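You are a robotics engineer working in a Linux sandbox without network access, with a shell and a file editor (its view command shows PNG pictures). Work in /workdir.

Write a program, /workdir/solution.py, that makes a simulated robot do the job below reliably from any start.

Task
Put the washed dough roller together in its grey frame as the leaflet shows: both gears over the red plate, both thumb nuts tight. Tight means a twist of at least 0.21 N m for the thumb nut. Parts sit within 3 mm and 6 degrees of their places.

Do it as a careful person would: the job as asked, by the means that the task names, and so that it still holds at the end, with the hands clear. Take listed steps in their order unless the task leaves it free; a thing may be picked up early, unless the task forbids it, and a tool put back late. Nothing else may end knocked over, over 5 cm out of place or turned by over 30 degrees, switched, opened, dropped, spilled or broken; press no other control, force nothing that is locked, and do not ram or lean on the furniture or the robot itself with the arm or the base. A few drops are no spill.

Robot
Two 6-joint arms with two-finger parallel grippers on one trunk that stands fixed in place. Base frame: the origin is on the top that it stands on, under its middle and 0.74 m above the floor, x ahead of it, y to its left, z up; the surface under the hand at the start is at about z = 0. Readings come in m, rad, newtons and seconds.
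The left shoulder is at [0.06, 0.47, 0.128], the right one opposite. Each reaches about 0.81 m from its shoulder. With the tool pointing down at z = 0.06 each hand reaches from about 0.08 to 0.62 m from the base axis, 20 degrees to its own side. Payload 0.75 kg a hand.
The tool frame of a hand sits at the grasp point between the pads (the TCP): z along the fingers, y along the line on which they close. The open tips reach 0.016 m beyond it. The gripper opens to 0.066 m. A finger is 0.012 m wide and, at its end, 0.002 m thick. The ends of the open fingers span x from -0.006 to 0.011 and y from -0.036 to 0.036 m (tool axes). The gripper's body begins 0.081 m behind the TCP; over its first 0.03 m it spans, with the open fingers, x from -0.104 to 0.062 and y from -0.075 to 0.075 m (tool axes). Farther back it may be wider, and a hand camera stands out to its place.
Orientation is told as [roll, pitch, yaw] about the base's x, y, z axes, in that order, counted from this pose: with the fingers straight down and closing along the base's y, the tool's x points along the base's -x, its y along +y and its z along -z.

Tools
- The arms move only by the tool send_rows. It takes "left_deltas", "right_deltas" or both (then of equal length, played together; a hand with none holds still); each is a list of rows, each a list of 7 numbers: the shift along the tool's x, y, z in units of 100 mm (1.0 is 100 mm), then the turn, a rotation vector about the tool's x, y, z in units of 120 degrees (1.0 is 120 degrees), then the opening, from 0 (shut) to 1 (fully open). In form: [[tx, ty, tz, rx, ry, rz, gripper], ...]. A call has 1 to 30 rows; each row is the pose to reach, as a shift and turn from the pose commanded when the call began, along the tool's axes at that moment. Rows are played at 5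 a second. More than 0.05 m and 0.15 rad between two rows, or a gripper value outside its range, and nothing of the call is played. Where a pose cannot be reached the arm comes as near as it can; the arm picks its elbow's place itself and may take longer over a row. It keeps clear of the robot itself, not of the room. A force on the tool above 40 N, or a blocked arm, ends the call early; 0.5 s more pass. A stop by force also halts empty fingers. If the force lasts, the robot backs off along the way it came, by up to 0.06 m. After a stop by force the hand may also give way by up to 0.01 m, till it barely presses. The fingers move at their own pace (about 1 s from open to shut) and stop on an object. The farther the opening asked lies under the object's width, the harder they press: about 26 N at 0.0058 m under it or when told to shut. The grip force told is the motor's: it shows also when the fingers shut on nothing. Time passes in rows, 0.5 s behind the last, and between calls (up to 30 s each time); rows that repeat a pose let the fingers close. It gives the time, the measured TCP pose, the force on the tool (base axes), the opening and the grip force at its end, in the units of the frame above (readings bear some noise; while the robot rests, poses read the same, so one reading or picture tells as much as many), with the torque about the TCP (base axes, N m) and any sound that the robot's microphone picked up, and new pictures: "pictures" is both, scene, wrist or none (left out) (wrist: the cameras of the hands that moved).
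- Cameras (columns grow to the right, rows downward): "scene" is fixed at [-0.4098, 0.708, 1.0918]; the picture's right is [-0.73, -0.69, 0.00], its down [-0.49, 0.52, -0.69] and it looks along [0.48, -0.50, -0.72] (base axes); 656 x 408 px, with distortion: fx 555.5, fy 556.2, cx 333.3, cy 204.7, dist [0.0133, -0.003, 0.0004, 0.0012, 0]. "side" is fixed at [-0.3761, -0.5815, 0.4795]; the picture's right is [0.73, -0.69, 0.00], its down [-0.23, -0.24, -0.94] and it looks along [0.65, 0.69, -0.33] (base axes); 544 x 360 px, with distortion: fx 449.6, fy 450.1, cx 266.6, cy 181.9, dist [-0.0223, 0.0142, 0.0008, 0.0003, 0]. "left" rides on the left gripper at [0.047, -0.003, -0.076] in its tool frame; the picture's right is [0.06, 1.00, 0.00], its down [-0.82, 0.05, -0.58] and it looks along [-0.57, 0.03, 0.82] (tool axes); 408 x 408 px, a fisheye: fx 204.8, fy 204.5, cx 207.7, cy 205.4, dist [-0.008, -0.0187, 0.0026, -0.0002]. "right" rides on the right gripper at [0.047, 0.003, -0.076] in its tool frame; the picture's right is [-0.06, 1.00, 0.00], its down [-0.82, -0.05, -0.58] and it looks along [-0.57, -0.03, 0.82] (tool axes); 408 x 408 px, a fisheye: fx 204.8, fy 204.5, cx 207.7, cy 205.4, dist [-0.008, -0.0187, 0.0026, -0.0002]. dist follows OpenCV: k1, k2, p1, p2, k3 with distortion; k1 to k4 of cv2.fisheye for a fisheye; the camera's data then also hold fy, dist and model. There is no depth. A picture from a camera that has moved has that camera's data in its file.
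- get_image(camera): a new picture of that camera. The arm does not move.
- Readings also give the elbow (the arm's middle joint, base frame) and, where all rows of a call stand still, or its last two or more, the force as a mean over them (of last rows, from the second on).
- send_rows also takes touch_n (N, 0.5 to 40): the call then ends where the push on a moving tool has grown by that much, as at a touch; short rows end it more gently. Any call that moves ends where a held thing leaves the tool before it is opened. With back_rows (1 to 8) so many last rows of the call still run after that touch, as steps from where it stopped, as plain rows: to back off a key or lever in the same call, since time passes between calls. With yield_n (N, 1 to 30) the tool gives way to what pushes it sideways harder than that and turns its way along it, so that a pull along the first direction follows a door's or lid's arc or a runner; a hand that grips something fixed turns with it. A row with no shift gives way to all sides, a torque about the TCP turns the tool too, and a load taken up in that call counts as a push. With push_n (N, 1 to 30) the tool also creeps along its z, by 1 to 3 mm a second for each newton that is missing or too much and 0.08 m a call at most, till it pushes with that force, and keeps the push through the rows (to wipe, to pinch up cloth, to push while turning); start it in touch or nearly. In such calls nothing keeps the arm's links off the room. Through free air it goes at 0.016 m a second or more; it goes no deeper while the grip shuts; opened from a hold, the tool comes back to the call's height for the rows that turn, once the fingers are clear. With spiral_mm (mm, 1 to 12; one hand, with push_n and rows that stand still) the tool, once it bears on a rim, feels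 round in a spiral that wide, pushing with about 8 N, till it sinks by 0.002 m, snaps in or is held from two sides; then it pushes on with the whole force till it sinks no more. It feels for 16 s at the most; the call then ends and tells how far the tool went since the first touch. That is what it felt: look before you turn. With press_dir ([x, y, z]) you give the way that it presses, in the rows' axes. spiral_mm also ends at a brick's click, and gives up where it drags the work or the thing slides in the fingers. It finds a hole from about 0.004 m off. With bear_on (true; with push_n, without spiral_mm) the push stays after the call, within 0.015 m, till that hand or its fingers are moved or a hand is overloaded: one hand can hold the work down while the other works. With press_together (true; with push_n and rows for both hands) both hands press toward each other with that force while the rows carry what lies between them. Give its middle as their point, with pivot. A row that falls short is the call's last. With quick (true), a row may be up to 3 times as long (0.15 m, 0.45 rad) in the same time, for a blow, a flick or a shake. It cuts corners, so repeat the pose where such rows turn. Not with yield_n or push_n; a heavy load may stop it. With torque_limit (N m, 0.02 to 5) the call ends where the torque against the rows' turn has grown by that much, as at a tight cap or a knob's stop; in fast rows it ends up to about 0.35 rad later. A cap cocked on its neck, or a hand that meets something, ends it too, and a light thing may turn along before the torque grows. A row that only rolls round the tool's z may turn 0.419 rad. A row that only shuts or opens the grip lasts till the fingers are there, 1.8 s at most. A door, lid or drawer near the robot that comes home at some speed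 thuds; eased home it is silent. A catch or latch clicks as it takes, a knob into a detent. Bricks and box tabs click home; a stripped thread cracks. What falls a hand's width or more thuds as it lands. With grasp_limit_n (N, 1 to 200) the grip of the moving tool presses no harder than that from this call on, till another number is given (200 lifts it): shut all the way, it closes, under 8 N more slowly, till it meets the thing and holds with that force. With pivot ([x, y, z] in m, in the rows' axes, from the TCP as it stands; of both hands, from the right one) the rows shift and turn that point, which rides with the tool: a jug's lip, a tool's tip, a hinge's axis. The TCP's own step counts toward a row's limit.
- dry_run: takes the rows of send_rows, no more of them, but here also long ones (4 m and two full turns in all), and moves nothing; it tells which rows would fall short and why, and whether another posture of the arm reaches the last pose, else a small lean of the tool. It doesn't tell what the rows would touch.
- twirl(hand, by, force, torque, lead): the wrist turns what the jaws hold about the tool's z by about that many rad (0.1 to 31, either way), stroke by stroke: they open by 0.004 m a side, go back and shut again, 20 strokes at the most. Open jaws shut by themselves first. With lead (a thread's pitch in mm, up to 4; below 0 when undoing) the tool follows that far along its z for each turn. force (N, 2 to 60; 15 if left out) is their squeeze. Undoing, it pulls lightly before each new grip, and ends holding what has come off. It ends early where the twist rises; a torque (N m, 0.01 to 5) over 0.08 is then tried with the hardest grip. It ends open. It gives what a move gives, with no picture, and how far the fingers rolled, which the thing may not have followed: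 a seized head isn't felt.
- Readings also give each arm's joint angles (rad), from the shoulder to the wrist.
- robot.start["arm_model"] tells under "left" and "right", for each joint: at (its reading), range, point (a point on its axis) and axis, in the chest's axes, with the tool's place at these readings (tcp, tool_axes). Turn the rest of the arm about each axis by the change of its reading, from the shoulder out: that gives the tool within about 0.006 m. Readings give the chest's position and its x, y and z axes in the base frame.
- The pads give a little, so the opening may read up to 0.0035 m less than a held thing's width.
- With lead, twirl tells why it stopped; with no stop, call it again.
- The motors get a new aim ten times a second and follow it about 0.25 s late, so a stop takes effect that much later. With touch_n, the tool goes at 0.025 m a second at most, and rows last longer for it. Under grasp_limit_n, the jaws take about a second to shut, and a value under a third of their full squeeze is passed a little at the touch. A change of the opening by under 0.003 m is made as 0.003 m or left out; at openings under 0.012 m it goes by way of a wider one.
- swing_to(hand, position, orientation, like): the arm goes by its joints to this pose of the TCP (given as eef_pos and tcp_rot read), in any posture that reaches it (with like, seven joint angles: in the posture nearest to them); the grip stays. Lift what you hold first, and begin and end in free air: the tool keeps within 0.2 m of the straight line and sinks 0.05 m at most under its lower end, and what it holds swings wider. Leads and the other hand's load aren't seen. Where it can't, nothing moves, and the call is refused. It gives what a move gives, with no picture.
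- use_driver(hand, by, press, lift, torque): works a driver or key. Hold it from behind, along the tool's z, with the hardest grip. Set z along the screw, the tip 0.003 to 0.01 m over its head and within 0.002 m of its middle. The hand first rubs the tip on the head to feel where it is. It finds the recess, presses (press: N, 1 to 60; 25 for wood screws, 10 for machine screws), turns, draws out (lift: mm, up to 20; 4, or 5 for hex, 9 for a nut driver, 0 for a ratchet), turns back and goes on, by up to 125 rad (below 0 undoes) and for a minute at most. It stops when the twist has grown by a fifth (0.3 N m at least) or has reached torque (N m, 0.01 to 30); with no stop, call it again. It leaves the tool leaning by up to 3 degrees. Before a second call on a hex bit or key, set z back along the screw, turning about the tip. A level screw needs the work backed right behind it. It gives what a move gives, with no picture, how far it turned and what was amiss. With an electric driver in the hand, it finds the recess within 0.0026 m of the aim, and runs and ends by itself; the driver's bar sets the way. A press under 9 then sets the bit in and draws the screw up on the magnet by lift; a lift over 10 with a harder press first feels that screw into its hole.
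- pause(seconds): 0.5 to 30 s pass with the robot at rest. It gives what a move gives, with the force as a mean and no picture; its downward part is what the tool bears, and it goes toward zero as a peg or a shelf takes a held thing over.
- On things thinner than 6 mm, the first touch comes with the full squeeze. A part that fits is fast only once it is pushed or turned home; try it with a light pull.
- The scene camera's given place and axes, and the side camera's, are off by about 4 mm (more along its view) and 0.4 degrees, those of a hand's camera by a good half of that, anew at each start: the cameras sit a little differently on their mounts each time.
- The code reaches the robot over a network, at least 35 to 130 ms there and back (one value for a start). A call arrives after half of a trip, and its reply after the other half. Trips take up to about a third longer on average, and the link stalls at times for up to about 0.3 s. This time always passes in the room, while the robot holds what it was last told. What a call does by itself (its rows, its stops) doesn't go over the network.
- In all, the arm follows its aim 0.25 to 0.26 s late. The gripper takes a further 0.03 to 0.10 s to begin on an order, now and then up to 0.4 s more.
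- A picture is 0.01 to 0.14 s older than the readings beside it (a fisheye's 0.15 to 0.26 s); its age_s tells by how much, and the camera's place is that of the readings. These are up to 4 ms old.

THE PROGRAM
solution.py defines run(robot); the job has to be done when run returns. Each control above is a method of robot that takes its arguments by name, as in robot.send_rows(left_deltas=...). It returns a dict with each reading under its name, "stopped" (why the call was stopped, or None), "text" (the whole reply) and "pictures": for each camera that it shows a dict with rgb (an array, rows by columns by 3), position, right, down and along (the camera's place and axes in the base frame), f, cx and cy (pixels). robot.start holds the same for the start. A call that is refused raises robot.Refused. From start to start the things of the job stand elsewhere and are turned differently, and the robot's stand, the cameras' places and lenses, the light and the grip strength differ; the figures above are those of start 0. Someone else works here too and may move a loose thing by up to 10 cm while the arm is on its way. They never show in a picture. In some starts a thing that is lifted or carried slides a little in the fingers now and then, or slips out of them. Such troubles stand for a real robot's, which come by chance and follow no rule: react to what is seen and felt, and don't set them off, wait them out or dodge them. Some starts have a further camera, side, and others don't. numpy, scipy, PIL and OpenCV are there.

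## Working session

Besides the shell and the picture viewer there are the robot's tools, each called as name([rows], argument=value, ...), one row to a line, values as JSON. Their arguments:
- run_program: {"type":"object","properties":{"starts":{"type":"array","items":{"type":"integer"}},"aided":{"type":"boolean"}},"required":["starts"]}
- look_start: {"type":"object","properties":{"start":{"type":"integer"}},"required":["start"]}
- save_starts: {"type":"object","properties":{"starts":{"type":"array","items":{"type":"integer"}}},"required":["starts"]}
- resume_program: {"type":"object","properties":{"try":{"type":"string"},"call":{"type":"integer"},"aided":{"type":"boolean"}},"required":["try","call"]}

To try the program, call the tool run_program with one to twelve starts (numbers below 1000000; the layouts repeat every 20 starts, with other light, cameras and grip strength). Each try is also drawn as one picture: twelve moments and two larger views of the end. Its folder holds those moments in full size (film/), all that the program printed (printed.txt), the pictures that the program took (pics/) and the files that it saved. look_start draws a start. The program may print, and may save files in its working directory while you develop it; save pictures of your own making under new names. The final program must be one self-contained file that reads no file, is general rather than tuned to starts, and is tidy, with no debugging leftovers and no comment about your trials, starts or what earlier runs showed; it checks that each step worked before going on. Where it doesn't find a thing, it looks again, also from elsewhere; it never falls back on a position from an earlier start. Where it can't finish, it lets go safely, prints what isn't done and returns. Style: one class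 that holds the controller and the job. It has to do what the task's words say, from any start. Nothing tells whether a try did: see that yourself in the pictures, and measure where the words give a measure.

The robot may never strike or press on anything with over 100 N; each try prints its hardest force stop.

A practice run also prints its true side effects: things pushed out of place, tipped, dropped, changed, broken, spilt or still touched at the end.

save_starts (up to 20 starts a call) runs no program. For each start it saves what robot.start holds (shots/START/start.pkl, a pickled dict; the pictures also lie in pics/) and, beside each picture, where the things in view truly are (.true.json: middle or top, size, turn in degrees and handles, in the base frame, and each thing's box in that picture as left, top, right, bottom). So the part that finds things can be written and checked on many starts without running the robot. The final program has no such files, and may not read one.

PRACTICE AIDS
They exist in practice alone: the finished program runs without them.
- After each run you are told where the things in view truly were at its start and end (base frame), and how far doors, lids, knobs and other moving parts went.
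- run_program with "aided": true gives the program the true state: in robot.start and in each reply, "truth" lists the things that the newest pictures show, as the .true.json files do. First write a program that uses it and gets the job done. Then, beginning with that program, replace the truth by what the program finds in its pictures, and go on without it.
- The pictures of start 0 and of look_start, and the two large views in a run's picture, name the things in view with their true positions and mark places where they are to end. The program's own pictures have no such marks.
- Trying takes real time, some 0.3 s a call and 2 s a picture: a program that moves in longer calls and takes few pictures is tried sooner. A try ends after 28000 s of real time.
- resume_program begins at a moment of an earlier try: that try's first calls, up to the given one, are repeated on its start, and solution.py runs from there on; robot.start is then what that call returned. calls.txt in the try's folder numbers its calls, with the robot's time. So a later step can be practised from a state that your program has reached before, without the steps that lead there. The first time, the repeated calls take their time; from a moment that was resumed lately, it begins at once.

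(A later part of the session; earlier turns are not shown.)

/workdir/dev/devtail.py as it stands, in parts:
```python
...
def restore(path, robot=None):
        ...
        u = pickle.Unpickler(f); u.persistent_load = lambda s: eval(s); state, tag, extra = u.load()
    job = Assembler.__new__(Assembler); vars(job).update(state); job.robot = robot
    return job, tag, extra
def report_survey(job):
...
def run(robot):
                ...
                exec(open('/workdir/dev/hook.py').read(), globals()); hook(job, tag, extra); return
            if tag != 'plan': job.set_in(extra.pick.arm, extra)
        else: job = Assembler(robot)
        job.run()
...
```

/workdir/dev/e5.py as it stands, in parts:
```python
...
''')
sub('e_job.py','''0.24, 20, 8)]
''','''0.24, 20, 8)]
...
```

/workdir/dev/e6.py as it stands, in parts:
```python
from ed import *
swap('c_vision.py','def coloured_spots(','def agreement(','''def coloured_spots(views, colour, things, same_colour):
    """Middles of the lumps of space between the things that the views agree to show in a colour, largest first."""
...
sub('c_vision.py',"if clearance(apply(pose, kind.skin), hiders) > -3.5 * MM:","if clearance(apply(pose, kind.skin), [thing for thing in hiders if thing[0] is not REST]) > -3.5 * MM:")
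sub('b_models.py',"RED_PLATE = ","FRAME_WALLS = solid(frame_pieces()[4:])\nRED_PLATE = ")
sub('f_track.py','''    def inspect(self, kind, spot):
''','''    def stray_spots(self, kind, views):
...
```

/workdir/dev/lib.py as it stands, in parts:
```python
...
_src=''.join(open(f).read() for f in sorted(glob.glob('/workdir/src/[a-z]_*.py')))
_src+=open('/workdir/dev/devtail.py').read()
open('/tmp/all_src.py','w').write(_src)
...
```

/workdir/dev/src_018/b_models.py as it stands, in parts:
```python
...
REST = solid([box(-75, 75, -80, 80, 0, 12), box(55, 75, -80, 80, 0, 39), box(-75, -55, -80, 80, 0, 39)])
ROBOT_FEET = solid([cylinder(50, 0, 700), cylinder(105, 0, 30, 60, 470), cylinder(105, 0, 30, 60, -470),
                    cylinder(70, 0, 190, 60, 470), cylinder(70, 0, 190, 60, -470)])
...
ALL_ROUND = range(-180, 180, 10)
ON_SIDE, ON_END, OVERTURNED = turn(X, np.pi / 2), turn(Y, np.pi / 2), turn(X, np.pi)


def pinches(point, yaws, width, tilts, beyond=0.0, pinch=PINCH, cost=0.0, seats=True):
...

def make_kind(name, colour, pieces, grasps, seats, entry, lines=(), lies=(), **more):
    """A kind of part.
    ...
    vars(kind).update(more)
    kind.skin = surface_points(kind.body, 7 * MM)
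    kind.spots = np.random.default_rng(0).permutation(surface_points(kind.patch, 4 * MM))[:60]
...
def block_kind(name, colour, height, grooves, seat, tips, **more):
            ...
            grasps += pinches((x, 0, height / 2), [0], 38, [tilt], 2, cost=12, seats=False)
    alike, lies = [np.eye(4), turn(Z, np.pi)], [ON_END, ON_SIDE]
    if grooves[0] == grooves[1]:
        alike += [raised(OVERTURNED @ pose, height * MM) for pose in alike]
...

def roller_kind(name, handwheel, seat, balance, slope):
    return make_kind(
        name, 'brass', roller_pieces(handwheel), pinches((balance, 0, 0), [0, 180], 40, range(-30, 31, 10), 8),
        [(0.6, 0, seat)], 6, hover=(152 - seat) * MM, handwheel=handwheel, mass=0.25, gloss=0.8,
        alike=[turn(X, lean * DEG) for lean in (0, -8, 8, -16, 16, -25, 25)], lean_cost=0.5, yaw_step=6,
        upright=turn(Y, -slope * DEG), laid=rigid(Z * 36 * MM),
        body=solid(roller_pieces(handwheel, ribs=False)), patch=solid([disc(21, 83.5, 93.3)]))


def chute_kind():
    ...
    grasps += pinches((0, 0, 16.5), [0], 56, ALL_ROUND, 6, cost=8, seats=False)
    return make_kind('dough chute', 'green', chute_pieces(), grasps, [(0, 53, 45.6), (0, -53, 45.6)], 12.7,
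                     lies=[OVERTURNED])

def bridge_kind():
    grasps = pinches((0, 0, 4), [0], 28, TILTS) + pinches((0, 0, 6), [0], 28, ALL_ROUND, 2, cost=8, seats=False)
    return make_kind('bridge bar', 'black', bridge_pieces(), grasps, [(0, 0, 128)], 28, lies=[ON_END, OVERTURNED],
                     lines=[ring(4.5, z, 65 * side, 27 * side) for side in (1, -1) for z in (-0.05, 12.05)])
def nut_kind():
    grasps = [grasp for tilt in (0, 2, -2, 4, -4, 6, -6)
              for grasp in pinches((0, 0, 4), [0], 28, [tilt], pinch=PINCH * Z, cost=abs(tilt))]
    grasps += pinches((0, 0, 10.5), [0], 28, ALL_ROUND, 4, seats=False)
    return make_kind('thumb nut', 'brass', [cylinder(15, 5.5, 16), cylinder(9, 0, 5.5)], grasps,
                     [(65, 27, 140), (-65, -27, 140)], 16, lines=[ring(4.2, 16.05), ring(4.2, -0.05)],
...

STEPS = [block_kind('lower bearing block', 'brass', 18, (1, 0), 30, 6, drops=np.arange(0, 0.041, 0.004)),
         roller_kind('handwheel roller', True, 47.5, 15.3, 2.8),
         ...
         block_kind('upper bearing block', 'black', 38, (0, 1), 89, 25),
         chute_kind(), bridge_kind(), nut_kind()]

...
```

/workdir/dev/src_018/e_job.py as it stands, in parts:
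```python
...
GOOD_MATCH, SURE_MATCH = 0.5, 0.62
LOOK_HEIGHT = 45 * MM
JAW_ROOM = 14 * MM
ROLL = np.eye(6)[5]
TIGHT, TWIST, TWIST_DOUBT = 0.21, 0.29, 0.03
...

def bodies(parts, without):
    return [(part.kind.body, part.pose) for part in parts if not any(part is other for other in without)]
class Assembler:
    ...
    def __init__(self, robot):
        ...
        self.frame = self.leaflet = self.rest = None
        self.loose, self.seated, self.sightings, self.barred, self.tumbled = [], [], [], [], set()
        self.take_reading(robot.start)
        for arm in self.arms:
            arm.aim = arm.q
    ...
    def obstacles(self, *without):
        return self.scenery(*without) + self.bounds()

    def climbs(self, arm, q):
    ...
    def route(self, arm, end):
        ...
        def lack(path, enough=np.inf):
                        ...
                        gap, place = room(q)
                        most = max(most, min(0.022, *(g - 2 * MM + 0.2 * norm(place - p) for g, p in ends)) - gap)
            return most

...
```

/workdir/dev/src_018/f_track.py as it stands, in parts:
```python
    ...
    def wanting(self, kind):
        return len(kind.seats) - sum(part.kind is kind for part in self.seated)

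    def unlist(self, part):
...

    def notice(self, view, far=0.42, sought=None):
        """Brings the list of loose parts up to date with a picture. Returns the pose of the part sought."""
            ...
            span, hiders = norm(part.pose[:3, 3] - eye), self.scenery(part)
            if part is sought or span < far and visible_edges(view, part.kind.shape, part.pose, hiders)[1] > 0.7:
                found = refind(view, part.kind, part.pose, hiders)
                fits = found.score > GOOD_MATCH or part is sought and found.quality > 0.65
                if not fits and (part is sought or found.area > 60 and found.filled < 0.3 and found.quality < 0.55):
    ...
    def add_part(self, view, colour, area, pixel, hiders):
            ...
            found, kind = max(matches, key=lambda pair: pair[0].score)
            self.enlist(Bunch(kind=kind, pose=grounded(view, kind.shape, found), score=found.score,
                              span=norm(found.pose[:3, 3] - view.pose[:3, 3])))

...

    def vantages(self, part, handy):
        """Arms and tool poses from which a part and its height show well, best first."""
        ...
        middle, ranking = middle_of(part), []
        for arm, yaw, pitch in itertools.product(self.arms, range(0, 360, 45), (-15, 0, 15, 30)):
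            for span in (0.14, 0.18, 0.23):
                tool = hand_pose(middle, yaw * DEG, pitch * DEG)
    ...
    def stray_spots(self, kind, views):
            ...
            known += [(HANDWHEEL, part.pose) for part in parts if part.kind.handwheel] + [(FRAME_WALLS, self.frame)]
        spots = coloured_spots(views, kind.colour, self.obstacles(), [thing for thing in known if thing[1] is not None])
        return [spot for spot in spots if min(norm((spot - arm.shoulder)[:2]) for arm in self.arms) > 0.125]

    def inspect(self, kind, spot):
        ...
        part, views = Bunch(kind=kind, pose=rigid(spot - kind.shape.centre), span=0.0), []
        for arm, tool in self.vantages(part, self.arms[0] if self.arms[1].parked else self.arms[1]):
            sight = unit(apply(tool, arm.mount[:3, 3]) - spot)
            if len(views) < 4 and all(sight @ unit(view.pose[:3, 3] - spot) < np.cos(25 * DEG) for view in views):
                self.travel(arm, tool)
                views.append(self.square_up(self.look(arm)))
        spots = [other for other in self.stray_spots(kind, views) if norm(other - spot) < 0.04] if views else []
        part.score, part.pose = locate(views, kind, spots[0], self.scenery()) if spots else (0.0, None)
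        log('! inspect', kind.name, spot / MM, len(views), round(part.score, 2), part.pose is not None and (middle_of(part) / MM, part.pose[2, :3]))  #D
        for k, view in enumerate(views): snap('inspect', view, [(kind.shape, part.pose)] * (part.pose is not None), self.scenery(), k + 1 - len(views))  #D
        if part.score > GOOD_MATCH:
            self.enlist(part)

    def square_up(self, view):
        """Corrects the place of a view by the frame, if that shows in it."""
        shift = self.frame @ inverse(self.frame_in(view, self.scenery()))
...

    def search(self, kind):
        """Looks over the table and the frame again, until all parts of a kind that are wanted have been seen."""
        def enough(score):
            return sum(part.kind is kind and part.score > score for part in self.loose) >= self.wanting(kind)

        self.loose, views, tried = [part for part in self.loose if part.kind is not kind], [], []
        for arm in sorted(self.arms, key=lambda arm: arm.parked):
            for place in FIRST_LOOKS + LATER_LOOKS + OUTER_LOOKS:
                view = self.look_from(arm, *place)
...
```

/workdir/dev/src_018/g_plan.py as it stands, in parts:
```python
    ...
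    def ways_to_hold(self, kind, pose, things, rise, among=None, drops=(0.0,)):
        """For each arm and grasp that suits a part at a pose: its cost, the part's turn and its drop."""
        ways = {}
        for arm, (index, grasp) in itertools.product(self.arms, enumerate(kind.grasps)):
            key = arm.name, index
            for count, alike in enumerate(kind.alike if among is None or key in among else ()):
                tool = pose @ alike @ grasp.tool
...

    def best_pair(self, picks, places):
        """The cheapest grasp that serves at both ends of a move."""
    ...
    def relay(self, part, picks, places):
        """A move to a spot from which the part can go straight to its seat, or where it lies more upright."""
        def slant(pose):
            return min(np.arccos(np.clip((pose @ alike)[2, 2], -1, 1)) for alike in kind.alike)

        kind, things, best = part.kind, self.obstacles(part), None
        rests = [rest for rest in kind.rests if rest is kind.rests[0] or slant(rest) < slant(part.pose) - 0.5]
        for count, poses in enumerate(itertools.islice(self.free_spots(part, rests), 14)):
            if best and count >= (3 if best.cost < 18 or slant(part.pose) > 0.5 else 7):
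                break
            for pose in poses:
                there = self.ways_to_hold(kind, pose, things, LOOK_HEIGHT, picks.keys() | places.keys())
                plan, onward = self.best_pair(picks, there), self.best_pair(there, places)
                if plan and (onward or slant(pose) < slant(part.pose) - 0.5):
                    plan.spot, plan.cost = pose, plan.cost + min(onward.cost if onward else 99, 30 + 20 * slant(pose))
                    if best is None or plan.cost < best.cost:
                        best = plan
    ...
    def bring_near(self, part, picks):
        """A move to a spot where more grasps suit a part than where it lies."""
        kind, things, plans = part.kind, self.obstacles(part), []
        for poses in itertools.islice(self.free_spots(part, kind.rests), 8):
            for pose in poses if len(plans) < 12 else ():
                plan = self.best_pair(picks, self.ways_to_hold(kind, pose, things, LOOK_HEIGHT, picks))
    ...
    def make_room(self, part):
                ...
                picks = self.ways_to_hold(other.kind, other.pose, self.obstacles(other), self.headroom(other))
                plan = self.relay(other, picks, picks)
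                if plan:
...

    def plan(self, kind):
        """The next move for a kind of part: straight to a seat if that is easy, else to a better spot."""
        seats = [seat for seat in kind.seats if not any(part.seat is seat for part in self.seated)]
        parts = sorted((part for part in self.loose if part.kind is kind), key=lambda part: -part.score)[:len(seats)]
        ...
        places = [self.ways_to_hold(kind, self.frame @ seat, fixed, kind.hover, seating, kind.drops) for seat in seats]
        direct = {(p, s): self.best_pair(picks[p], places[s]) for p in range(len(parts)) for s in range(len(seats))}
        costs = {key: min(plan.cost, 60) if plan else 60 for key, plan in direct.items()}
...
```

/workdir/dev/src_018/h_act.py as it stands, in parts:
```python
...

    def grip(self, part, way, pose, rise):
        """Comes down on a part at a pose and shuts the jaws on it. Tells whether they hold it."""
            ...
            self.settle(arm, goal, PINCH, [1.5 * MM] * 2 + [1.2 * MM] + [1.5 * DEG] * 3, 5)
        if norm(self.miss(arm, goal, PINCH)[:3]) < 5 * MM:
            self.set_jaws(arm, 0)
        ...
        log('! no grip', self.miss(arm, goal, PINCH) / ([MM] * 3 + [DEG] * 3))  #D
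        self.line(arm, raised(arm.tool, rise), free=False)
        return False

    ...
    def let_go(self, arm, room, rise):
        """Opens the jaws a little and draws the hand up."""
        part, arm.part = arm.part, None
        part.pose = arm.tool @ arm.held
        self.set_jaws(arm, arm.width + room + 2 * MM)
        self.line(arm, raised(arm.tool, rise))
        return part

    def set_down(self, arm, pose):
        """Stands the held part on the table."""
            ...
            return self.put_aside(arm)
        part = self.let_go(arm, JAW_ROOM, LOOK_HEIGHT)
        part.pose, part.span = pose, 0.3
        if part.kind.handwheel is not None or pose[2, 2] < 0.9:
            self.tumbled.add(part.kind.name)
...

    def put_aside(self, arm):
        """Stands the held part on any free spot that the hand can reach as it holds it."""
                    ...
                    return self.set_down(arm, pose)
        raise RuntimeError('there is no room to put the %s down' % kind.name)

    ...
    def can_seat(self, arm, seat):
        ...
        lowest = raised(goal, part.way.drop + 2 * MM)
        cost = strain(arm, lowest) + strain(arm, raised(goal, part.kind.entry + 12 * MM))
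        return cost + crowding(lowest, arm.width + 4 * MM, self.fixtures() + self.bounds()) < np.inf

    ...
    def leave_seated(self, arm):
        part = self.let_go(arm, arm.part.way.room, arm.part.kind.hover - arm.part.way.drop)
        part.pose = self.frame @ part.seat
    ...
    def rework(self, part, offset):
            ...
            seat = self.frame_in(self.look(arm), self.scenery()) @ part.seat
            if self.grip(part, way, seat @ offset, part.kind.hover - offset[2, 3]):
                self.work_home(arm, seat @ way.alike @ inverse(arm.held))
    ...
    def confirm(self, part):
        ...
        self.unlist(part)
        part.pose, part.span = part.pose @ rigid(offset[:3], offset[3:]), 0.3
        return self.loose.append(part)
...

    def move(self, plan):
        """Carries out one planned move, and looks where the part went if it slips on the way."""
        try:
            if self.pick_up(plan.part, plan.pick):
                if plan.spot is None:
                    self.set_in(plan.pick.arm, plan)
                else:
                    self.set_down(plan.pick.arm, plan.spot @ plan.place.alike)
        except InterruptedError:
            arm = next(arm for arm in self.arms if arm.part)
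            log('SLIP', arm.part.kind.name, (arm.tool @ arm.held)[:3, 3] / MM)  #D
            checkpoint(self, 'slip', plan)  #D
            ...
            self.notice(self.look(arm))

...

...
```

View /workdir/v/a.png

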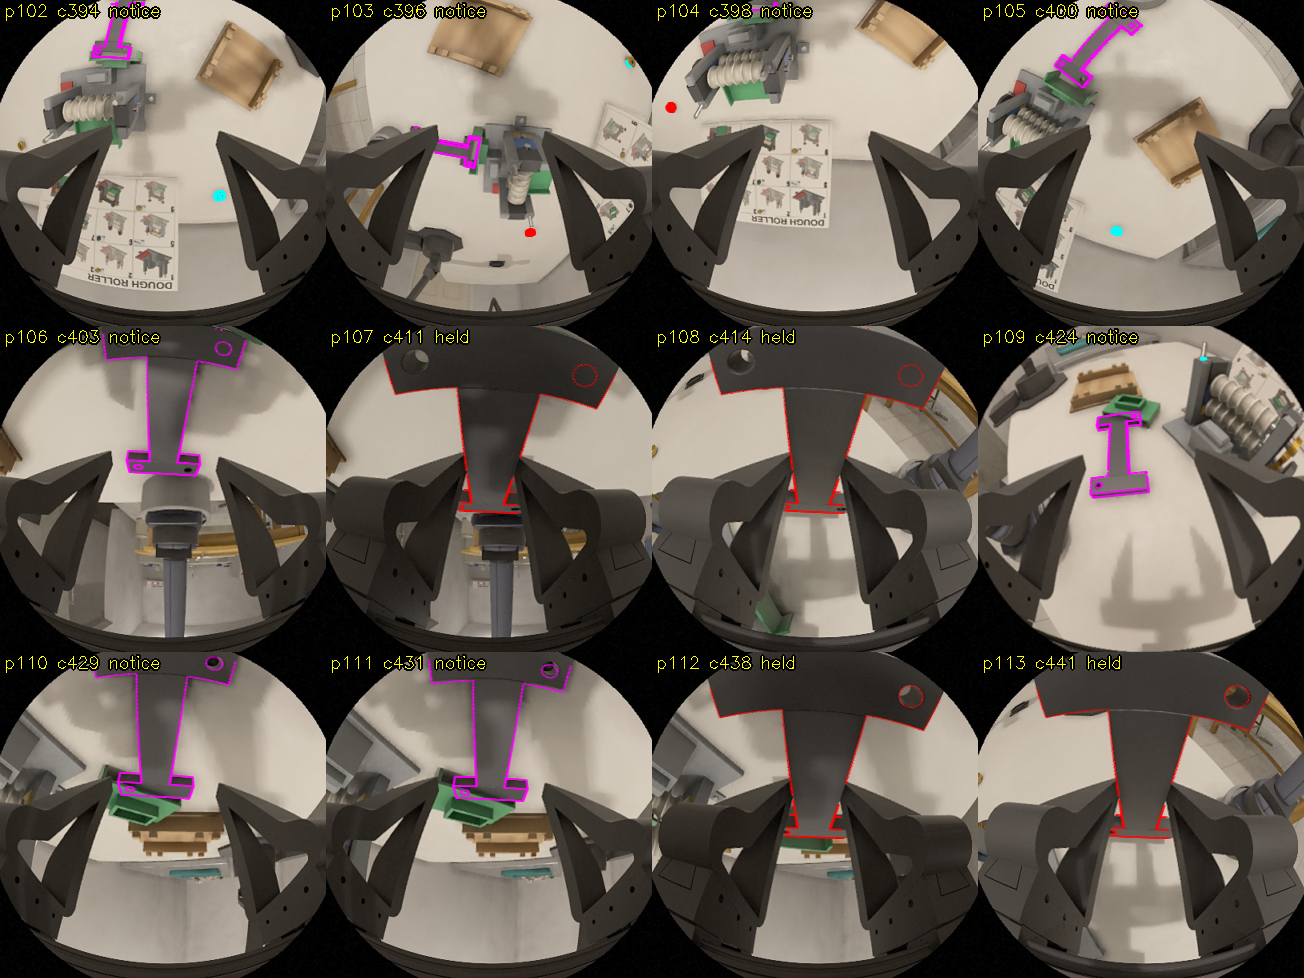

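```bash
cd /workdir/dev && python - <<'E'
from ed import *
# ---- models
sub('b_models.py',"""ROBOT_FEET = solid(""","""# The space over the frame that a part which has fallen on it may take up.
SHROUD = solid([box(-100, 115, -85, 85, 0, 185)])
ROBOT_FEET = solid(""")
sub('b_models.py',"""ON_SIDE, ON_END, OVERTURNED = turn(X, np.pi / 2), turn(Y, np.pi / 2), turn(X, np.pi)
""","""ON_SIDE, ON_END, OVERTURNED = turn(X, np.pi / 2), turn(Y, np.pi / 2), turn(X, np.pi)
MAKESHIFT = 16
""")
sub('b_models.py',"""def make_kind(name,""",'''def makeshifts(axis, width, *coordinates):
    """Grasps from all round that close along an axis at each point of a grid, for a part that lies awkwardly."""
    return [Bunch(tool=from_axes([np.roll(axis, 1), side * axis, np.cross(np.roll(axis, 1), side * axis)],
                                 np.multiply(point, MM)) @ turn(Y, tilt * DEG) @ rigid(-PINCH),
                  width=width * MM, cost=MAKESHIFT + norm(point[:2]) / 5, seats=False)
            for point in itertools.product(*coordinates) for side in (1, -1) for tilt in range(0, 360, 15)]


def make_kind(name,''')
sub('b_models.py',"""    kind.skin = surface_points""","""    kind.flip = about(rigid(kind.shape.centre), OVERTURNED)
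    kind.skin = surface_points""")
sub('b_models.py',"""    alike, lies = [np.eye(4), turn(Z, np.pi)], [ON_END, ON_SIDE]
""","""    levels = 5, height / 2, height - 5
    grasps += (makeshifts(X, 23, [0], [10], levels) + makeshifts(Y, 38, [10], [0], levels)
               + makeshifts(Z, height, [-6, 0, 6], [10.5], [height / 2]))
    alike, lies = [np.eye(4), turn(Z, np.pi)], [ON_END, ON_SIDE]
""")
swap('b_models.py',"def roller_kind(","        [(0.6, 0, seat)]","""def roller_kind(name, handwheel, seat, balance, slope):
    grasps = pinches((balance, 0, 0), [0, 180], 40, range(-30, 31, 10), 8)
    for shift in (0, -12, 12, -24, 24):
        grasps += pinches((balance + shift, 0, 0), [0, 180], 40, range(-50, 51, 10), 5,
                          cost=MAKESHIFT + abs(shift), seats=False)
    return make_kind(
        name, 'brass', roller_pieces(handwheel), grasps,
""")
sub('b_models.py',"""    return make_kind('dough chute', 'green', chute_pieces(), grasps, [(0, 53, 45.6), (0, -53, 45.6)], 12.7,
                     lies=[OVERTURNED])""","""    grasps += (makeshifts(X, 3.5, [44.25], [-20, 0, 20], [25]) + makeshifts(X, 49, [0], [0], [6])
               + makeshifts(Z, 3, [-33, 33], [20], [16.5]))
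    return make_kind('dough chute', 'green', chute_pieces(), grasps, [(0, 53, 45.6), (0, -53, 45.6)], 12.7,
                     lies=[ON_SIDE, OVERTURNED])""")
sub('b_models.py',"""    return make_kind('bridge bar', 'black', bridge_pieces(), grasps, [(0, 0, 128)], 28, lies=[ON_END, OVERTURNED],""",
"""    grasps += (makeshifts(X, 24, [65], [-25, 25], [6]) + makeshifts(Y, 28, [30], [0], [6])
               + makeshifts(Z, 12, [0, 30], [-6, 6], [6]))
    return make_kind('bridge bar', 'black', bridge_pieces(), grasps, [(0, 0, 128)], 28, lies=[ON_SIDE, OVERTURNED],""")
sub('b_models.py',"pinches((0, 0, 4), [0], 28, [tilt], pinch=PINCH * Z, cost=abs(tilt))]","pinches((0, 0, 4.5 + abs(tilt) / 2), [0], 28, [tilt], pinch=PINCH * Z, cost=abs(tilt))]")
sub('b_models.py',"ALL_ROUND, 4, seats=False)\n    return make_kind('thumb nut'","ALL_ROUND, 4, seats=False) + makeshifts(Z, 16, [0], [5], [8])\n    return make_kind('thumb nut'")
# ---- vision
swap('c_vision.py',"def refind(","def identify(",'''def refind(view, kind, pose, hiders, may_be_overturned=False):
    """The match of a part that should lie within a centimetre or so of a pose."""
    reach = int(np.clip(1.5 / norm(pose[:3, 3] - view.pose[:3, 3]), 3, 12))
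    centre = rigid(apply(pose, kind.shape.centre))
    poses = [about(centre, turn(Z, yaw * DEG)) @ pose for yaw in (0, -4, 4, -9, 9)]
    ranking = rank(view, kind.shape, poses, hiders, reach)[:3] + rank(view, kind.shape, poses, hiders, 2 * reach, 2)[:2]
    guesses = [slid(view, kind.shape, guess, middle) for _, guess, middle in ranking] or [pose]
    found, *flipped = (max((match(view, kind, guess @ side, LYING_SLACK, hiders) for guess in guesses),
                           key=lambda found: found.score) for side in [np.eye(4)] + [kind.flip] * may_be_overturned)
    return flipped[0] if flipped and flipped[0].evidence > found.evidence + 2 else found


''')
sub('c_vision.py',"""        tells.append(lookup(free, pixels) & (norm(points - view.pose[:3, 3]) < 0.45))
""","""        sight = view.pose[:3, 3] - points
        tells.append(lookup(free, pixels) & (norm(sight) < np.minimum(0.45, 2 * sight[:, 2])))
""")
# ---- job
sub('e_job.py',"self.loose, self.seated, self.sightings, self.barred, self.tumbled = [], [], [], [], set()\n",
"self.loose, self.seated, self.sightings, self.barred, self.tumbled = [], [], [], [], set()\n        self.shrouded = self.shaken = False\n")
sub('e_job.py',"""        return self.scenery(*without) + self.bounds()
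""","""        return self.scenery(*without) + self.bounds() + [(SHROUD, self.frame)] * self.shrouded
""")
sub('e_job.py',"""                        most = max(most, min(0.022, *(g - 2 * MM + 0.2 * norm(place - p) for g, p in ends)) - gap)
""","""                        wanted = min(0.022, *(g - 2 * MM + 0.2 * norm(place - p) for g, p in ends))
                        most = max(most, wanted - gap + 6 * max(0, min(wanted, 2 * MM) - gap))
""")
# ---- tracking
sub('f_track.py',"""            if part is sought or span < far and visible_edges(view, part.kind.shape, part.pose, hiders)[1] > 0.7:
                found = refind(view, part.kind, part.pose, hiders)
""","""            if part is sought or (span < far and not self.on_frame(part)
                                  and visible_edges(view, part.kind.shape, part.pose, hiders)[1] > 0.7):
                found = refind(view, part.kind, part.pose, hiders, part is sought and part.kind.name in self.tumbled
                               and part.kind.handwheel is None)
""")
sub('f_track.py',"""    def notice(self,""",'''    def on_frame(self, part):
        """Whether some of a loose part lies over the frame's base."""
        return clearance(apply(part.pose, part.kind.skin) * [1, 1, 0] + Z * 0.004, [(FRAME, self.frame)]) < -2 * MM

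    def notice(self,''')
sub('f_track.py',"def vantages(self, part, handy):","def vantages(self, part, handy, pitches=(-15, 0, 15, 30)):")
sub('f_track.py',"range(0, 360, 45), (-15, 0, 15, 30)):\n            for span in (0.14, 0.18, 0.23):","range(0, 360, 45), pitches):\n            for span in (0.14, 0.18, 0.23, 0.29):")
sub('f_track.py',"""        spots = coloured_spots(views, kind.colour, self.obstacles(), [thing for thing in known if thing[1] is not None])
""","""        known = [thing for thing in known if thing[1] is not None]
        spots = coloured_spots(views, kind.colour, self.scenery() + self.bounds(), known)
""")
sub('f_track.py',"self.vantages(part, self.arms[0] if self.arms[1].parked else self.arms[1]):","self.vantages(part, min(self.arms, key=lambda arm: arm.parked), (-25, -10, 5)):")
sub('f_track.py',"if len(views) < 4 and all","if len(views) < 5 and all")
swap('f_track.py',"        spots = [other for other in self.stray_spots(kind, views) if","        log('! inspect'","""        if len(views) < 2:
            return
        spot = next((other for other in self.stray_spots(kind, views) if norm(other - spot) < 0.04), spot)
        part.score, part.pose = locate(views, kind, spot, self.scenery())
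""")
sub('f_track.py',"""        if part.score > GOOD_MATCH:
            self.enlist(part)
""","""        if part.score > GOOD_MATCH:
            if kind.handwheel is not None:
                part.pose = part.pose @ turn(X, np.arctan2(-part.pose[2, 1], part.pose[2, 2]))
            self.enlist(part)
""")
sub('f_track.py','''    def search(self, kind):
        """Looks over''','''    def search(self, kind):
        """Looks for the parts of a kind, keeping well above the frame if one of them may have fallen on it."""
        self.shrouded = kind.name in self.tumbled
        self.look_over(kind)
        self.shrouded = False

    def look_over(self, kind):
        """Looks over''')
E
grep -n "headroom\|ways_to_hold" /workdir/src/*.py | cut -c1-170
```

```text
/workdir/src/g_plan.py:3:    def ways_to_hold(self, kind, pose, things, rise, among=None, drops=(0.0,)):
/workdir/src/g_plan.py:56:                there = self.ways_to_hold(kind, pose, things, LOOK_HEIGHT, picks.keys() | places.keys())
/workdir/src/g_plan.py:69:                plan = self.best_pair(picks, self.ways_to_hold(kind, pose, things, LOOK_HEIGHT, picks))
/workdir/src/g_plan.py:71:                    plan.spot, plan.gain = pose, len(self.ways_to_hold(kind, pose, things, LOOK_HEIGHT)) - len(picks)
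/workdir/src/g_plan.py:78:            if self.ways_to_hold(part.kind, part.pose, self.obstacles(part, other), self.headroom(part)):
/workdir/src/g_plan.py:79:                picks = self.ways_to_hold(other.kind, other.pose, self.obstacles(other), self.headroom(other))
/workdir/src/g_plan.py:87:    def headroom(self, part):
/workdir/src/g_plan.py:97:        picks = [self.ways_to_hold(kind, part.pose, self.obstacles(part), self.headroom(part)) for part in parts]
/workdir/src/g_plan.py:100:        places = [self.ways_to_hold(kind, self.frame @ seat, fixed, kind.hover, seating, kind.drops) for seat in seats]
/workdir/src/h_act.py:47:        arm, rise = way.arm, self.headroom(part)
```

```bash
cd /workdir/dev && python - <<'E'
from ed import *
# ---- tracking
swap('f_track.py',"    def on_frame(self","    def notice(self","""    def free_seats(self, kind):
        return [seat for seat in kind.seats if not any(part.seat is seat for part in self.seated)]

""")
sub('f_track.py',"""        return len(kind.seats) - sum(part.kind is kind for part in self.seated)
""","""        return len(self.free_seats(kind))
""")
sub('f_track.py',"""            if part is sought or (span < far and not self.on_frame(part)
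                                  and visible_edges(view, part.kind.shape, part.pose, hiders)[1] > 0.7):
""","""            if part is sought or (span < far and not part.aloft
                                  and visible_edges(view, part.kind.shape, part.pose, hiders)[1] > 0.7):
""")
sub('f_track.py',"""score=found.score,
                              span=""","""score=found.score, aloft=False,
                              span=""")
swap('f_track.py',"        if part.score > GOOD_MATCH:\n            if kind.handwheel","    def square_up",'''        if part.score > GOOD_MATCH:
            if kind.handwheel is not None:
                part.pose = part.pose @ turn(X, np.arctan2(-part.pose[2, 1], part.pose[2, 2]))
            part.aloft = clearance(apply(part.pose, kind.skin) * [1, 1, 0] + Z * 4 * MM, [(FRAME, self.frame)]) < 0
            self.enlist(part)
            self.adopt(part)

    def adopt(self, part):
        """Counts a part as set in if it has dropped right into a free seat."""
        for seat, alike in itertools.product(self.free_seats(part.kind), part.kind.alike):
            if not part.kind.pitch and is_home(twist(inverse(self.frame @ seat @ alike) @ part.pose)):
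                log('! adopted', part.kind.name)  #D
                self.unlist(part)
                part.way = min(self.ways_to_seat(part.kind, seat).values(), key=lambda way: way.cost)
                part.pose, part.seat = self.frame @ seat, seat
                return self.seated.append(part)
        return None

''')
swap('f_track.py',"    def search(self","        def enough",'''    def search(self, kind):
        """Looks for the parts of a kind, keeping well above the frame if one of them may have fallen on it."""
        arms = sorted(self.arms, key=lambda arm: arm.parked)
        self.park(arms[0])
        self.shrouded = kind.name in self.tumbled
        self.look_over(kind, arms)
        self.shrouded = False

    def look_over(self, kind, arms):
        """Looks over the table and the frame again, until all parts of a kind that are wanted have been seen."""
''')
sub('f_track.py',"        for arm in sorted(self.arms, key=lambda arm: arm.parked):\n            for place in FIRST_LOOKS + LATER_LOOKS + OUTER","        for arm in arms:\n            for place in FIRST_LOOKS + LATER_LOOKS + OUTER")
# ---- planning
sub('g_plan.py','''        """For each arm and grasp that suits a part at a pose: its cost, the part's turn and its drop."""
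        ways = {}
''','''        """For each arm and grasp that suits a part at a pose: its cost, the part's turn and its drop."""
        ways = {}
        among = self.choices(kind, lambda grasp: grasp.cost < MAKESHIFT) if among is None else among
''')
sub('g_plan.py',"kind.alike if among is None or key in among else ()","kind.alike if key in among else ()")
sub('g_plan.py',"""    def ways_to_hold(self,""",'''    def choices(self, kind, allowed):
        return {(arm.name, index) for arm in self.arms for index, grasp in enumerate(kind.grasps) if allowed(grasp)}

    def ways_to_hold(self,''')
sub('g_plan.py',"""    def best_pair(self,""",'''    def ways_to_seat(self, kind, seat):
        return self.ways_to_hold(kind, self.frame @ seat, self.fixtures() + self.bounds(), kind.hover,
                                 self.choices(kind, lambda grasp: grasp.seats), kind.drops)

    def way_out(self, part, tool, opening, rise, things, carried):
        """Shifts by which a hand at a part gets out and up, aside first if need be; None if there is no way."""
        hand, skin = apply(tool, hand_points(opening)), apply(part.pose, part.kind.skin)
        checks = [(hand, things + [(part.kind.body, part.pose)], 0.5 * MM)]
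        checks += [(skin, things, min(clearance(skin, things), 0) - 1.5 * MM)] * carried
        asides = [-tool[:3, 2]] + [unit(side * self.frame[:3, k] + Z / 4) for side in (1, -1) for k in (0, 1)]
        for step in [Z * 5 * MM] + [aside * length for length in (0.012, 0.03, 0.06) for aside in asides]:
            corners = [0 * Z, step, step + Z * max(rise - step[2], 0)]
            shifts = np.vstack([np.linspace(a, b, int(norm(b - a) / 0.008) + 2) for a, b in zip(corners, corners[1:])])
            if all(clearance(points + shift, others, 2 * MM) > least
                   for shift in shifts for points, others, least in checks):
                return [unit(step) * 5 * MM] * (norm(step) > 6 * MM) + corners[1:]
        return None

    def ways_to_take(self, part, *without):
        """The ways to hold a loose part where it lies, each with its way out."""
        kind, things = part.kind, self.obstacles(part, *without)
        if not part.aloft and slant(kind, part.pose) < 0.2:
            ways = self.ways_to_hold(kind, part.pose, things, LOOK_HEIGHT)
            for way in ways.values():
                way.path = STRAIGHT_UP
            if ways:
                return ways
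        rise = max(LOOK_HEIGHT, part.aloft * (0.15 - apply(part.pose, kind.skin)[:, 2].min()))
        ways = self.ways_to_hold(kind, part.pose, things, LOOK_HEIGHT, self.choices(kind, lambda grasp: True))
        for way in ways.values():
            tool = part.pose @ way.alike @ way.grasp.tool
            way.path = self.way_out(part, tool, min(way.grasp.width + way.room, FULL_OPENING), rise, things, True)
            way.cost += strain(way.arm, rigid(way.path[-1]) @ tool) + 2 * (len(way.path) - 2) if way.path else np.inf
        return {key: way for key, way in ways.items() if way.cost < np.inf}

    def best_pair(self,''')
swap('g_plan.py','''        def slant(pose):''',"            for pose in poses:\n                there","""        kind, things, best = part.kind, self.obstacles(part), None
        awry = np.inf if part.aloft else slant(kind, part.pose)
        rests = [rest for rest in kind.rests if rest is kind.rests[0] or slant(kind, rest) < awry - 0.5]
        for count, poses in enumerate(itertools.islice(self.free_spots(part, rests), 14)):
            if best and count >= (2 if awry > 0.5 else 3 if best.cost < 18 else 7):
                break
""")
sub('g_plan.py',"""                if plan and (onward or slant(pose) < slant(part.pose) - 0.5):
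                    plan.spot, plan.cost = pose, plan.cost + min(onward.cost if onward else 99, 30 + 20 * slant(pose))
""","""                if plan and (onward or slant(kind, pose) < awry - 0.5):
                    plan.spot = pose
                    plan.cost += min(onward.cost if onward else 99, 30 + 20 * slant(kind, pose))
""")
sub('g_plan.py',"""        kind, things, plans = part.kind, self.obstacles(part), []
""","""        kind, things, plans = part.kind, self.obstacles(part), []
        now = len(self.ways_to_hold(kind, part.pose, things, LOOK_HEIGHT))
""")
sub('g_plan.py',"things, LOOK_HEIGHT)) - len(picks)","things, LOOK_HEIGHT)) - now")
swap('g_plan.py',"            if self.ways_to_hold(part.kind, part.pose, self.obstacles(part, other)","                plan = self.relay(other","""            if self.ways_to_take(part, other):
                picks = self.ways_to_take(other)
""")
swap('g_plan.py',"    def headroom(","    def plan(","")
swap('g_plan.py',"        seats = [seat for seat in kind.seats if not","        direct = ","""        seats = self.free_seats(kind)
        parts = sorted((part for part in self.loose if part.kind is kind), key=lambda part: -part.score)[:len(seats)]
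        parts = [part for part in parts if part.aloft] or parts
        picks, places = [self.ways_to_take(part) for part in parts], [self.ways_to_seat(kind, seat) for seat in seats]
""")
sub('e_job.py',"""def bodies(""",'''def slant(kind, pose):
    """The angle by which a part is out of upright."""
    return min(np.arccos(np.clip((pose @ alike)[2, 2], -1, 1)) for alike in kind.alike)


def bodies(''')
sub('e_job.py',"JAW_ROOM = 14 * MM\n","STRAIGHT_UP = [Z * 5 * MM, Z * LOOK_HEIGHT]\nJAW_ROOM = 14 * MM\n")
# ---- acting
swap('h_act.py',"    def grip(self","        if norm(self.miss(arm, goal, PINCH)[:3]) < 5",'''    def grip(self, part, way, pose, path):
        """Comes in on a part at a pose by a path of shifts, and shuts the jaws on it. Tells whether they hold it."""
        arm, grasp = way.arm, way.grasp
        goal = pose @ way.alike @ grasp.tool
        arm.grip = min(1.0, (grasp.width + way.room) / FULL_OPENING)
        if all(self.line(arm, rigid(shift) @ goal) for shift in [0.8 * path[-1] + 0.2 * path[-2], *path[-2::-1]]):
            self.settle(arm, goal, PINCH, [1.5 * MM] * 2 + [1.2 * MM] + [1.5 * DEG] * 3, 5)
''')
swap('h_act.py',"        self.line(arm, raised(arm.tool, rise), free=False)\n        return False","    def set_down",'''        self.back_out(arm, path, free=False)
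        return False

    def back_out(self, arm, path, free=True):
        start = arm.tool
        for shift in path[1:]:
            self.line(arm, rigid(shift) @ start, free=free)

    def close_look(self, part, way):
        """Goes over a part and tells its pose as seen from there; None if the grasp doesn't suit it any more."""
        arm, opening = way.arm, min(way.grasp.width + way.room, FULL_OPENING)
        arm.grip = 1.0
        for _ in range(3):
            expected = part.pose
            self.travel(arm, rigid(way.path[-1]) @ expected @ way.alike @ way.grasp.tool)
            if part.aloft:
                return self.frame_in(self.look(arm), self.scenery()) @ inverse(self.frame) @ part.pose
            pose = self.notice(self.look(arm), 0.26, part)
            log('  close look', round(part.score, 2), twist(inverse(expected) @ part.pose) / ([MM] * 3 + [DEG] * 3), 'z', pose is not None and round((pose - part.pose)[2, 3] / MM, 1))  #D
            tool = part.pose @ way.alike @ way.grasp.tool
            if pose is None or strain(arm, tool) + crowding(tool, opening, self.obstacles(part)) == np.inf:
                return None
            if norm((pose - expected)[:3, 3]) < 5 * MM:
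                break
        return pose

    def pick_up(self, part, way):
        """Grips a part and lifts it. One that slides to the fingertips is put back."""
        arm, pose = way.arm, self.close_look(part, way)
        if pose is None or not self.grip(part, way, pose, way.path):
            if part.aloft:
                self.unlist(part)
            return False
        self.back_out(arm, way.path, free=not part.aloft)
        self.see_held(arm, self.look(arm), self.scenery())
        if (arm.held @ way.grasp.tool)[2, 3] > 6 * MM and way.path is STRAIGHT_UP:
            log('! put back')  #D
            self.set_down(arm, part.pose @ way.alike)
            return False
        return True

    def let_go(self, arm, room, path):
        """Opens the jaws a little and draws the hand away."""
        part, arm.part = arm.part, None
        self.set_jaws(arm, arm.width + room + 2 * MM)
        self.back_out(arm, path)
        return part

''')
swap('h_act.py',"        part = self.let_go(arm, JAW_ROOM, LOOK_HEIGHT)","        if part.kind.handwheel is not None or pose","""        part = arm.part
        part.pose, part.span, part.aloft = arm.tool @ arm.held, 0.3, False
        path = self.way_out(part, arm.tool, arm.width + JAW_ROOM, LOOK_HEIGHT, self.obstacles(), False)
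        self.let_go(arm, JAW_ROOM, path or STRAIGHT_UP)
        part.pose = pose
""")
swap('h_act.py',"    def put_aside(","        raise RuntimeError('there is no room",'''    def can_set_down(self, arm, pose, most=np.inf):
        tool = pose @ inverse(arm.held)
        return strain(arm, raised(tool, LOOK_HEIGHT)) + crowding(tool, arm.width + JAW_ROOM, self.obstacles()) < most

    def put_aside(self, arm):
        """Stands the held part on any free spot that the hand can reach as it holds it."""
        kind = arm.part.kind
        for poses in itertools.islice(self.free_spots(arm.part, kind.rests), 30):
            for pose in (pose @ alike for pose in poses for alike in kind.alike):
                if self.can_set_down(arm, pose, 15):
                    return self.set_down(arm, pose)
''')
sub('h_act.py',"raised(goal, part.kind.entry + 12 * MM))\n        return cost","raised(goal, part.kind.entry + 6 * MM))\n        return cost")
sub('h_act.py',"self.let_go(arm, arm.part.way.room, arm.part.kind.hover - arm.part.way.drop)","self.let_go(arm, arm.part.way.room, straight_up(arm.part.kind.hover - arm.part.way.drop))")
sub('h_act.py',"seat @ offset, part.kind.hover - offset[2, 3]):","seat @ offset, straight_up(part.kind.hover - offset[2, 3])):")
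sub('e_job.py',"STRAIGHT_UP = [Z * 5 * MM, Z * LOOK_HEIGHT]\n","")
sub('e_job.py',"""def slant(kind""",'''def straight_up(rise=LOOK_HEIGHT):
    """A path of shifts away from a grasp."""
    return [Z * 5 * MM, Z * rise]


def slant(kind''')
sub('h_act.py',"and way.path is STRAIGHT_UP:","and not part.aloft and slant(part.kind, part.pose) < 0.2:")
sub('h_act.py',"path or STRAIGHT_UP","path or straight_up()")
sub('g_plan.py',"way.path = STRAIGHT_UP","way.path = straight_up()")
sub('h_act.py',"part.pose, part.span = part.pose @ rigid(offset[:3], offset[3:]), 0.3","part.pose, part.span, part.aloft = part.pose @ rigid(offset[:3], offset[3:]), 0.0, True")
swap('h_act.py',"    def move(self","    def withdraw",'''    def move(self, plan):
        """Carries out one planned move."""
        arm = plan.pick.arm
        if not self.pick_up(plan.part, plan.pick):
            return
        if plan.spot is None:
            self.set_in(arm, plan)
        elif self.can_set_down(arm, plan.spot @ plan.place.alike):
            self.set_down(arm, plan.spot @ plan.place.alike)
        else:
            self.put_aside(arm)

    def follow_slip(self):
        """Finds the part that has slipped out of a hand."""
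        arm = next(arm for arm in self.arms if arm.part)
        kind = arm.part.kind
        log('SLIP', kind.name, (arm.tool @ arm.held)[:3, 3] / MM)  #D
        checkpoint(self, 'slip', None)  #D
        self.tumbled.add(kind.name)
        arm.part, arm.grip, self.shaken = None, 1.0, True
        self.line(arm, raised(arm.tool, 0.02))
        self.notice(self.look(arm))
        if sum(part.kind is kind and part.score > SURE_MATCH for part in self.loose) < self.wanting(kind):
            self.search(kind)

    def review(self):
        """Checks again the seated parts that a knock could have shifted: the chutes and the topmost ones."""
        self.shaken = False
        for part in [part for part in self.seated if part.kind in (CHUTE, self.seated[-1].kind) and not part.kind.pitch]:
            self.confirm(part)

    def advance(self, kind):
        """Makes the next move with a part of a kind, after searching for one if need be."""
        checkpoint(self, 'plan', None)  #D
        for search in range(3):
            plan = self.plan(kind)
            if plan:
                return self.move(plan)
            if search < 2:
                self.search(kind)
                self.tumbled.add(kind.name)
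            if not self.wanting(kind):
                return None
        raise RuntimeError('no %s was found that a hand can take' % kind.name)

    def to_do(self):
        return [kind for kind in STEPS if self.wanting(kind)]

    def assemble(self):
        for _ in range(MOST_MOVES):
            try:
                if (self.shaken or not self.to_do()) and not any(part.aloft for part in self.loose):
                    self.review()
                if not self.to_do():
                    return
                self.advance(self.to_do()[0])
            except InterruptedError:
                self.follow_slip()
        raise RuntimeError('the parts would not go in')

''')
swap('h_act.py',"            for kind in STEPS:\n                self.fit_all","            log('GIVE UP'","""            self.assemble()
        except (RuntimeError, self.robot.Refused) as error:
            print('Not done: %s. Still to set in: %s.' % (error, ', '.join(kind.name for kind in self.to_do())))
""")
sub('e_job.py',"LOOK_HEIGHT = 45 * MM\n","MOST_MOVES = 60\nLOOK_HEIGHT = 45 * MM\n")
sub('b_models.py',"STEPS = [","CHUTE = chute_kind()\nSTEPS = [")
sub('b_models.py',"         chute_kind(), bridge_kind()","         CHUTE, bridge_kind()")
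sub('h_act.py',"if part.kind in (CHUTE, self.seated[-1].kind) and not part.kind.pitch]:","if part.kind.name in names and not part.kind.pitch]:")
sub('h_act.py',"        self.shaken = False\n        for part in [","        names, self.shaken = [CHUTE.name] + [part.kind.name for part in self.seated[-1:]], False\n        for part in [")
s=open('devtail.py').read()
s=s.replace("""    job = Assembler.__new__(Assembler); vars(job).update(state); job.robot = robot
""","""    job = Assembler.__new__(Assembler); job.shrouded = job.shaken = False; vars(job).update(state); job.robot = robot
    for p in job.loose + job.seated: vars(p).setdefault('aloft', p.span == 0)
""").replace("            if tag != 'plan': job.set_in(extra.pick.arm, extra)\n","""            job.shrouded = False
            if tag == 'slip': job.follow_slip()
            if tag == 'set_in':
                try: job.set_in(extra.pick.arm, extra)
                except InterruptedError: job.follow_slip()
""")
open('devtail.py','w').write(s)
E
sed -i 's/pose=rigid(t\[.centre.\],Z\*t\[.yaw.\]\*DEG)@rigid(-k.shape.centre),score=1/&,aloft=False/' t18.py
cat > t31.py <<'E'
from lib import *
job,tag,_=restore('/workdir/runs/018_start119/state_225_search.pkl')
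k=STEPS[2]
pose=from_axes([Z,-Y,X],[0,0,0]); pose=rigid(np.array([.2667,-.0283,.0197])-apply(pose,k.shape.centre))@pose
part=Bunch(kind=k,pose=pose,score=.7,span=0,aloft=True); job.loose.append(part)
print(job.frame[:3,3],[len(k.grasps) for k in STEPS])
t=time.time(); W=job.ways_to_take(part); print(len(W),time.time()-t)
for key,w in sorted(W.items(),key=lambda kw:kw[1].cost+kw[1].grasp.cost)[:8]: print(key,round(w.cost,1),w.grasp.width,w.room,(pose@w.alike@w.grasp.tool)[:3,2],np.array(w.path[1:])*1e3)
t=time.time(); p=job.plan(k); print(time.time()-t)
E
python t31.py; time python t18.py 0 6 12
```

```text
[ 0.32  0.02  0.  ] [527, 124, 527, 124, 527, 378, 381, 91]
0 [ 270.   20.] R0/6 rL0/0 L0/6 | L0/10 | R0/4 L0/3 | L0/0 | L0/4 R0/5 | L0/0 R0/1 | R0/0 | R0/0 L2/1 18s
6 [ 320.   70.] R0/6 L11/5 | L0/10 | L0/2 R0/4 | L0/0 | L0/4 R0/5 | L0/0 R0/0 | L0/0 | L0/1 rR0/0 L0/7 9s
12 [ 320.   70.] R1/4 rR0/0 L0/6 | L0/10 | R0/4 L5/3 | L0/0 | L0/4 R0/5 | L0/0 R0/0 | L0/0 | L0/1 rR0/0 L0/7 13sTraceback (most recent call last):
  File "/workdir/dev/t31.py", line 7, in <module>
    t=time.time(); W=job.ways_to_take(part); print(len(W),time.time()-t)
                     ~~~~~~~~~~~~~~~~^^^^^^
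  File "/tmp/all_src.py", line 1566, in ways_to_take
    way.path = self.way_out(part, tool, min(way.grasp.width + way.room, FULL_OPENING), rise, things, True)
               ~~~~~~~~~~~~^^^^^^^^^^^^^^^^^^^^^^^^^^^^^^^^^^^^^^^^^^^^^^^^^^^^^^^^^^^^^^^^^^^^^^^^^^^^^^^
  File "/tmp/all_src.py", line 1550, in way_out
    return [unit(step) * 5 * MM] * (norm(step) > 6 * MM) + corners[1:]
           ~~~~~~~~~~~~~~~~~~~~~~^~~~~~~~~~~~~~~~~~~~~~~
TypeError: can't multiply sequence by non-int of type 'numpy.bool'

real	0m44.355s
user	0m47.047s
sys	0m0.351s
```

```bash
cd /workdir/dev && python - <<'E'
from ed import *
sub('g_plan.py',"return [unit(step) * 5 * MM] * (norm(step) > 6 * MM) + corners[1:]","return corners[1:] if norm(step) < 6 * MM else [unit(step) * 5 * MM] + corners[1:]")
E
python t31.py
cat > t32.py <<'E'
"""random resting places on the frame's base: is there a plan?"""
from lib import *
import lib, t18
lib.log=lambda *a:None
rng=np.random.default_rng(int(sys.argv[2])); ki=int(sys.argv[1]); k=STEPS[ki]; tot=ok=0; bad=[]
for n in rng.permutation(20)[:int(sys.argv[3])]:
    job=t18.world(n); job.loose=[p for p in job.loose if STEPS.index(p.kind)>ki] if 0 else [p for p in job.loose if [q.name for q in STEPS].index(p.kind.name)>ki]
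    for q in STEPS[:ki]:
        for s in q.seats: job.seated.append(Bunch(kind=q,pose=job.frame@s,seat=s))
    c=0
    while c<4:
        rest=k.rests[rng.integers(len(k.rests))]; pose=turn(Z,rng.uniform(0,7))@rest
        loc=np.array([rng.uniform(-.083,.077),rng.uniform(-.073,.073),.0082])
        pose=job.frame@rigid(loc-apply(pose,k.shape.centre)*[1,1,0])@pose
        if clearance(apply(pose,surface_points(k.body,2*MM)),job.fixtures())<0: continue
        c+=1; part=Bunch(kind=k,pose=pose,score=.7,span=0,aloft=True)
        W=job.ways_to_take(part); tot+=1; ok+=bool(W)
        if not W: bad.append((np.round(job.frame[:2,3]*1e3).astype(int).tolist(),np.round(loc[:2]*1e3).astype(int).tolist(),int(np.argmax(abs(pose[2,:3])))))
print(k.name,ok,tot,bad)
E
(python t32.py 0 0 12 & python t32.py 2 0 12; wait) 2>&1 | tail
```

```text
[ 0.32  0.02  0.  ] [527, 124, 527, 124, 527, 378, 381, 91]
16 3.1821208000183105
('right', 248) 14.3 0.038 0.014 [ 0.71 -0.   -0.71] [[   0.     0.   141.8]]
('right', 272) 14.3 0.038 0.014 [ 0.71  0.   -0.71] [[   0.     0.   141.8]]
('left', 248) 14.3 0.038 0.014 [ 0.71 -0.   -0.71] [[   0.     0.   141.8]]
('left', 272) 14.3 0.038 0.014 [ 0.71  0.   -0.71] [[   0.     0.   141.8]]
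('right', 356) 14.3 0.038 0.014 [ 0.71 -0.   -0.71] [[   0.     0.   141.8]]
('right', 380) 14.3 0.038 0.014 [ 0.71 -0.   -0.71] [[   0.     0.   141.8]]
('left', 356) 14.3 0.038 0.014 [ 0.71 -0.   -0.71] [[   0.     0.   141.8]]
('left', 380) 14.3 0.038 0.014 [ 0.71 -0.   -0.71] [[   0.     0.   141.8]]
PLAN middle bearing block left from [246.2 -28.3 19.7] to [-65. 0.] via (([ 140., 0.]), ([ 0., 0., 1.])) cost 36.7=14.3+1.5+18.0 tilt 45 drop 0.0
5.643767356872559
lower bearing block 25 48 [([320, 70], [21, 17], 2), ([320, 70], [77, 70], 2), ([320, 70], [27, -16], 0), ([320, 70], [32, 4], 1), ([320, 20], [-15, 18], 1), ([320, 70], [38, 2], 2), ([320, 70], [53, -52], 2), ([220, 20], [-5, -11], 1), ([220, 70], [-25, -12], 2), ([220, 70], [-7, -10], 2), ([320, 70], [49, 58], 0), ([320, 70], [-13, 13], 2), ([270, -80], [7, -2], 2), ([270, -80], [25, -20], 2), ([270, -80], [37, 21], 0), ([320, 70], [18, -21], 1), ([320, 70], [17, -13], 0), ([270, 20], [28, 12], 2), ([270, 20], [24, 5], 2), ([270, 20], [-5, -4], 2), ([270, 20], [-24, 11], 0), ([320, 70], [9, 4], 2), ([320, 70], [25, 9], 2)]
middle bearing block 45 48 [([320, 70], [49, 58], 0), ([320, 70], [52, -61], 0), ([320, 20], [41, -44], 1)]
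```

```bash
cd /workdir && DROP=0.3 python build.py dev
```

```text
2179 lines
```

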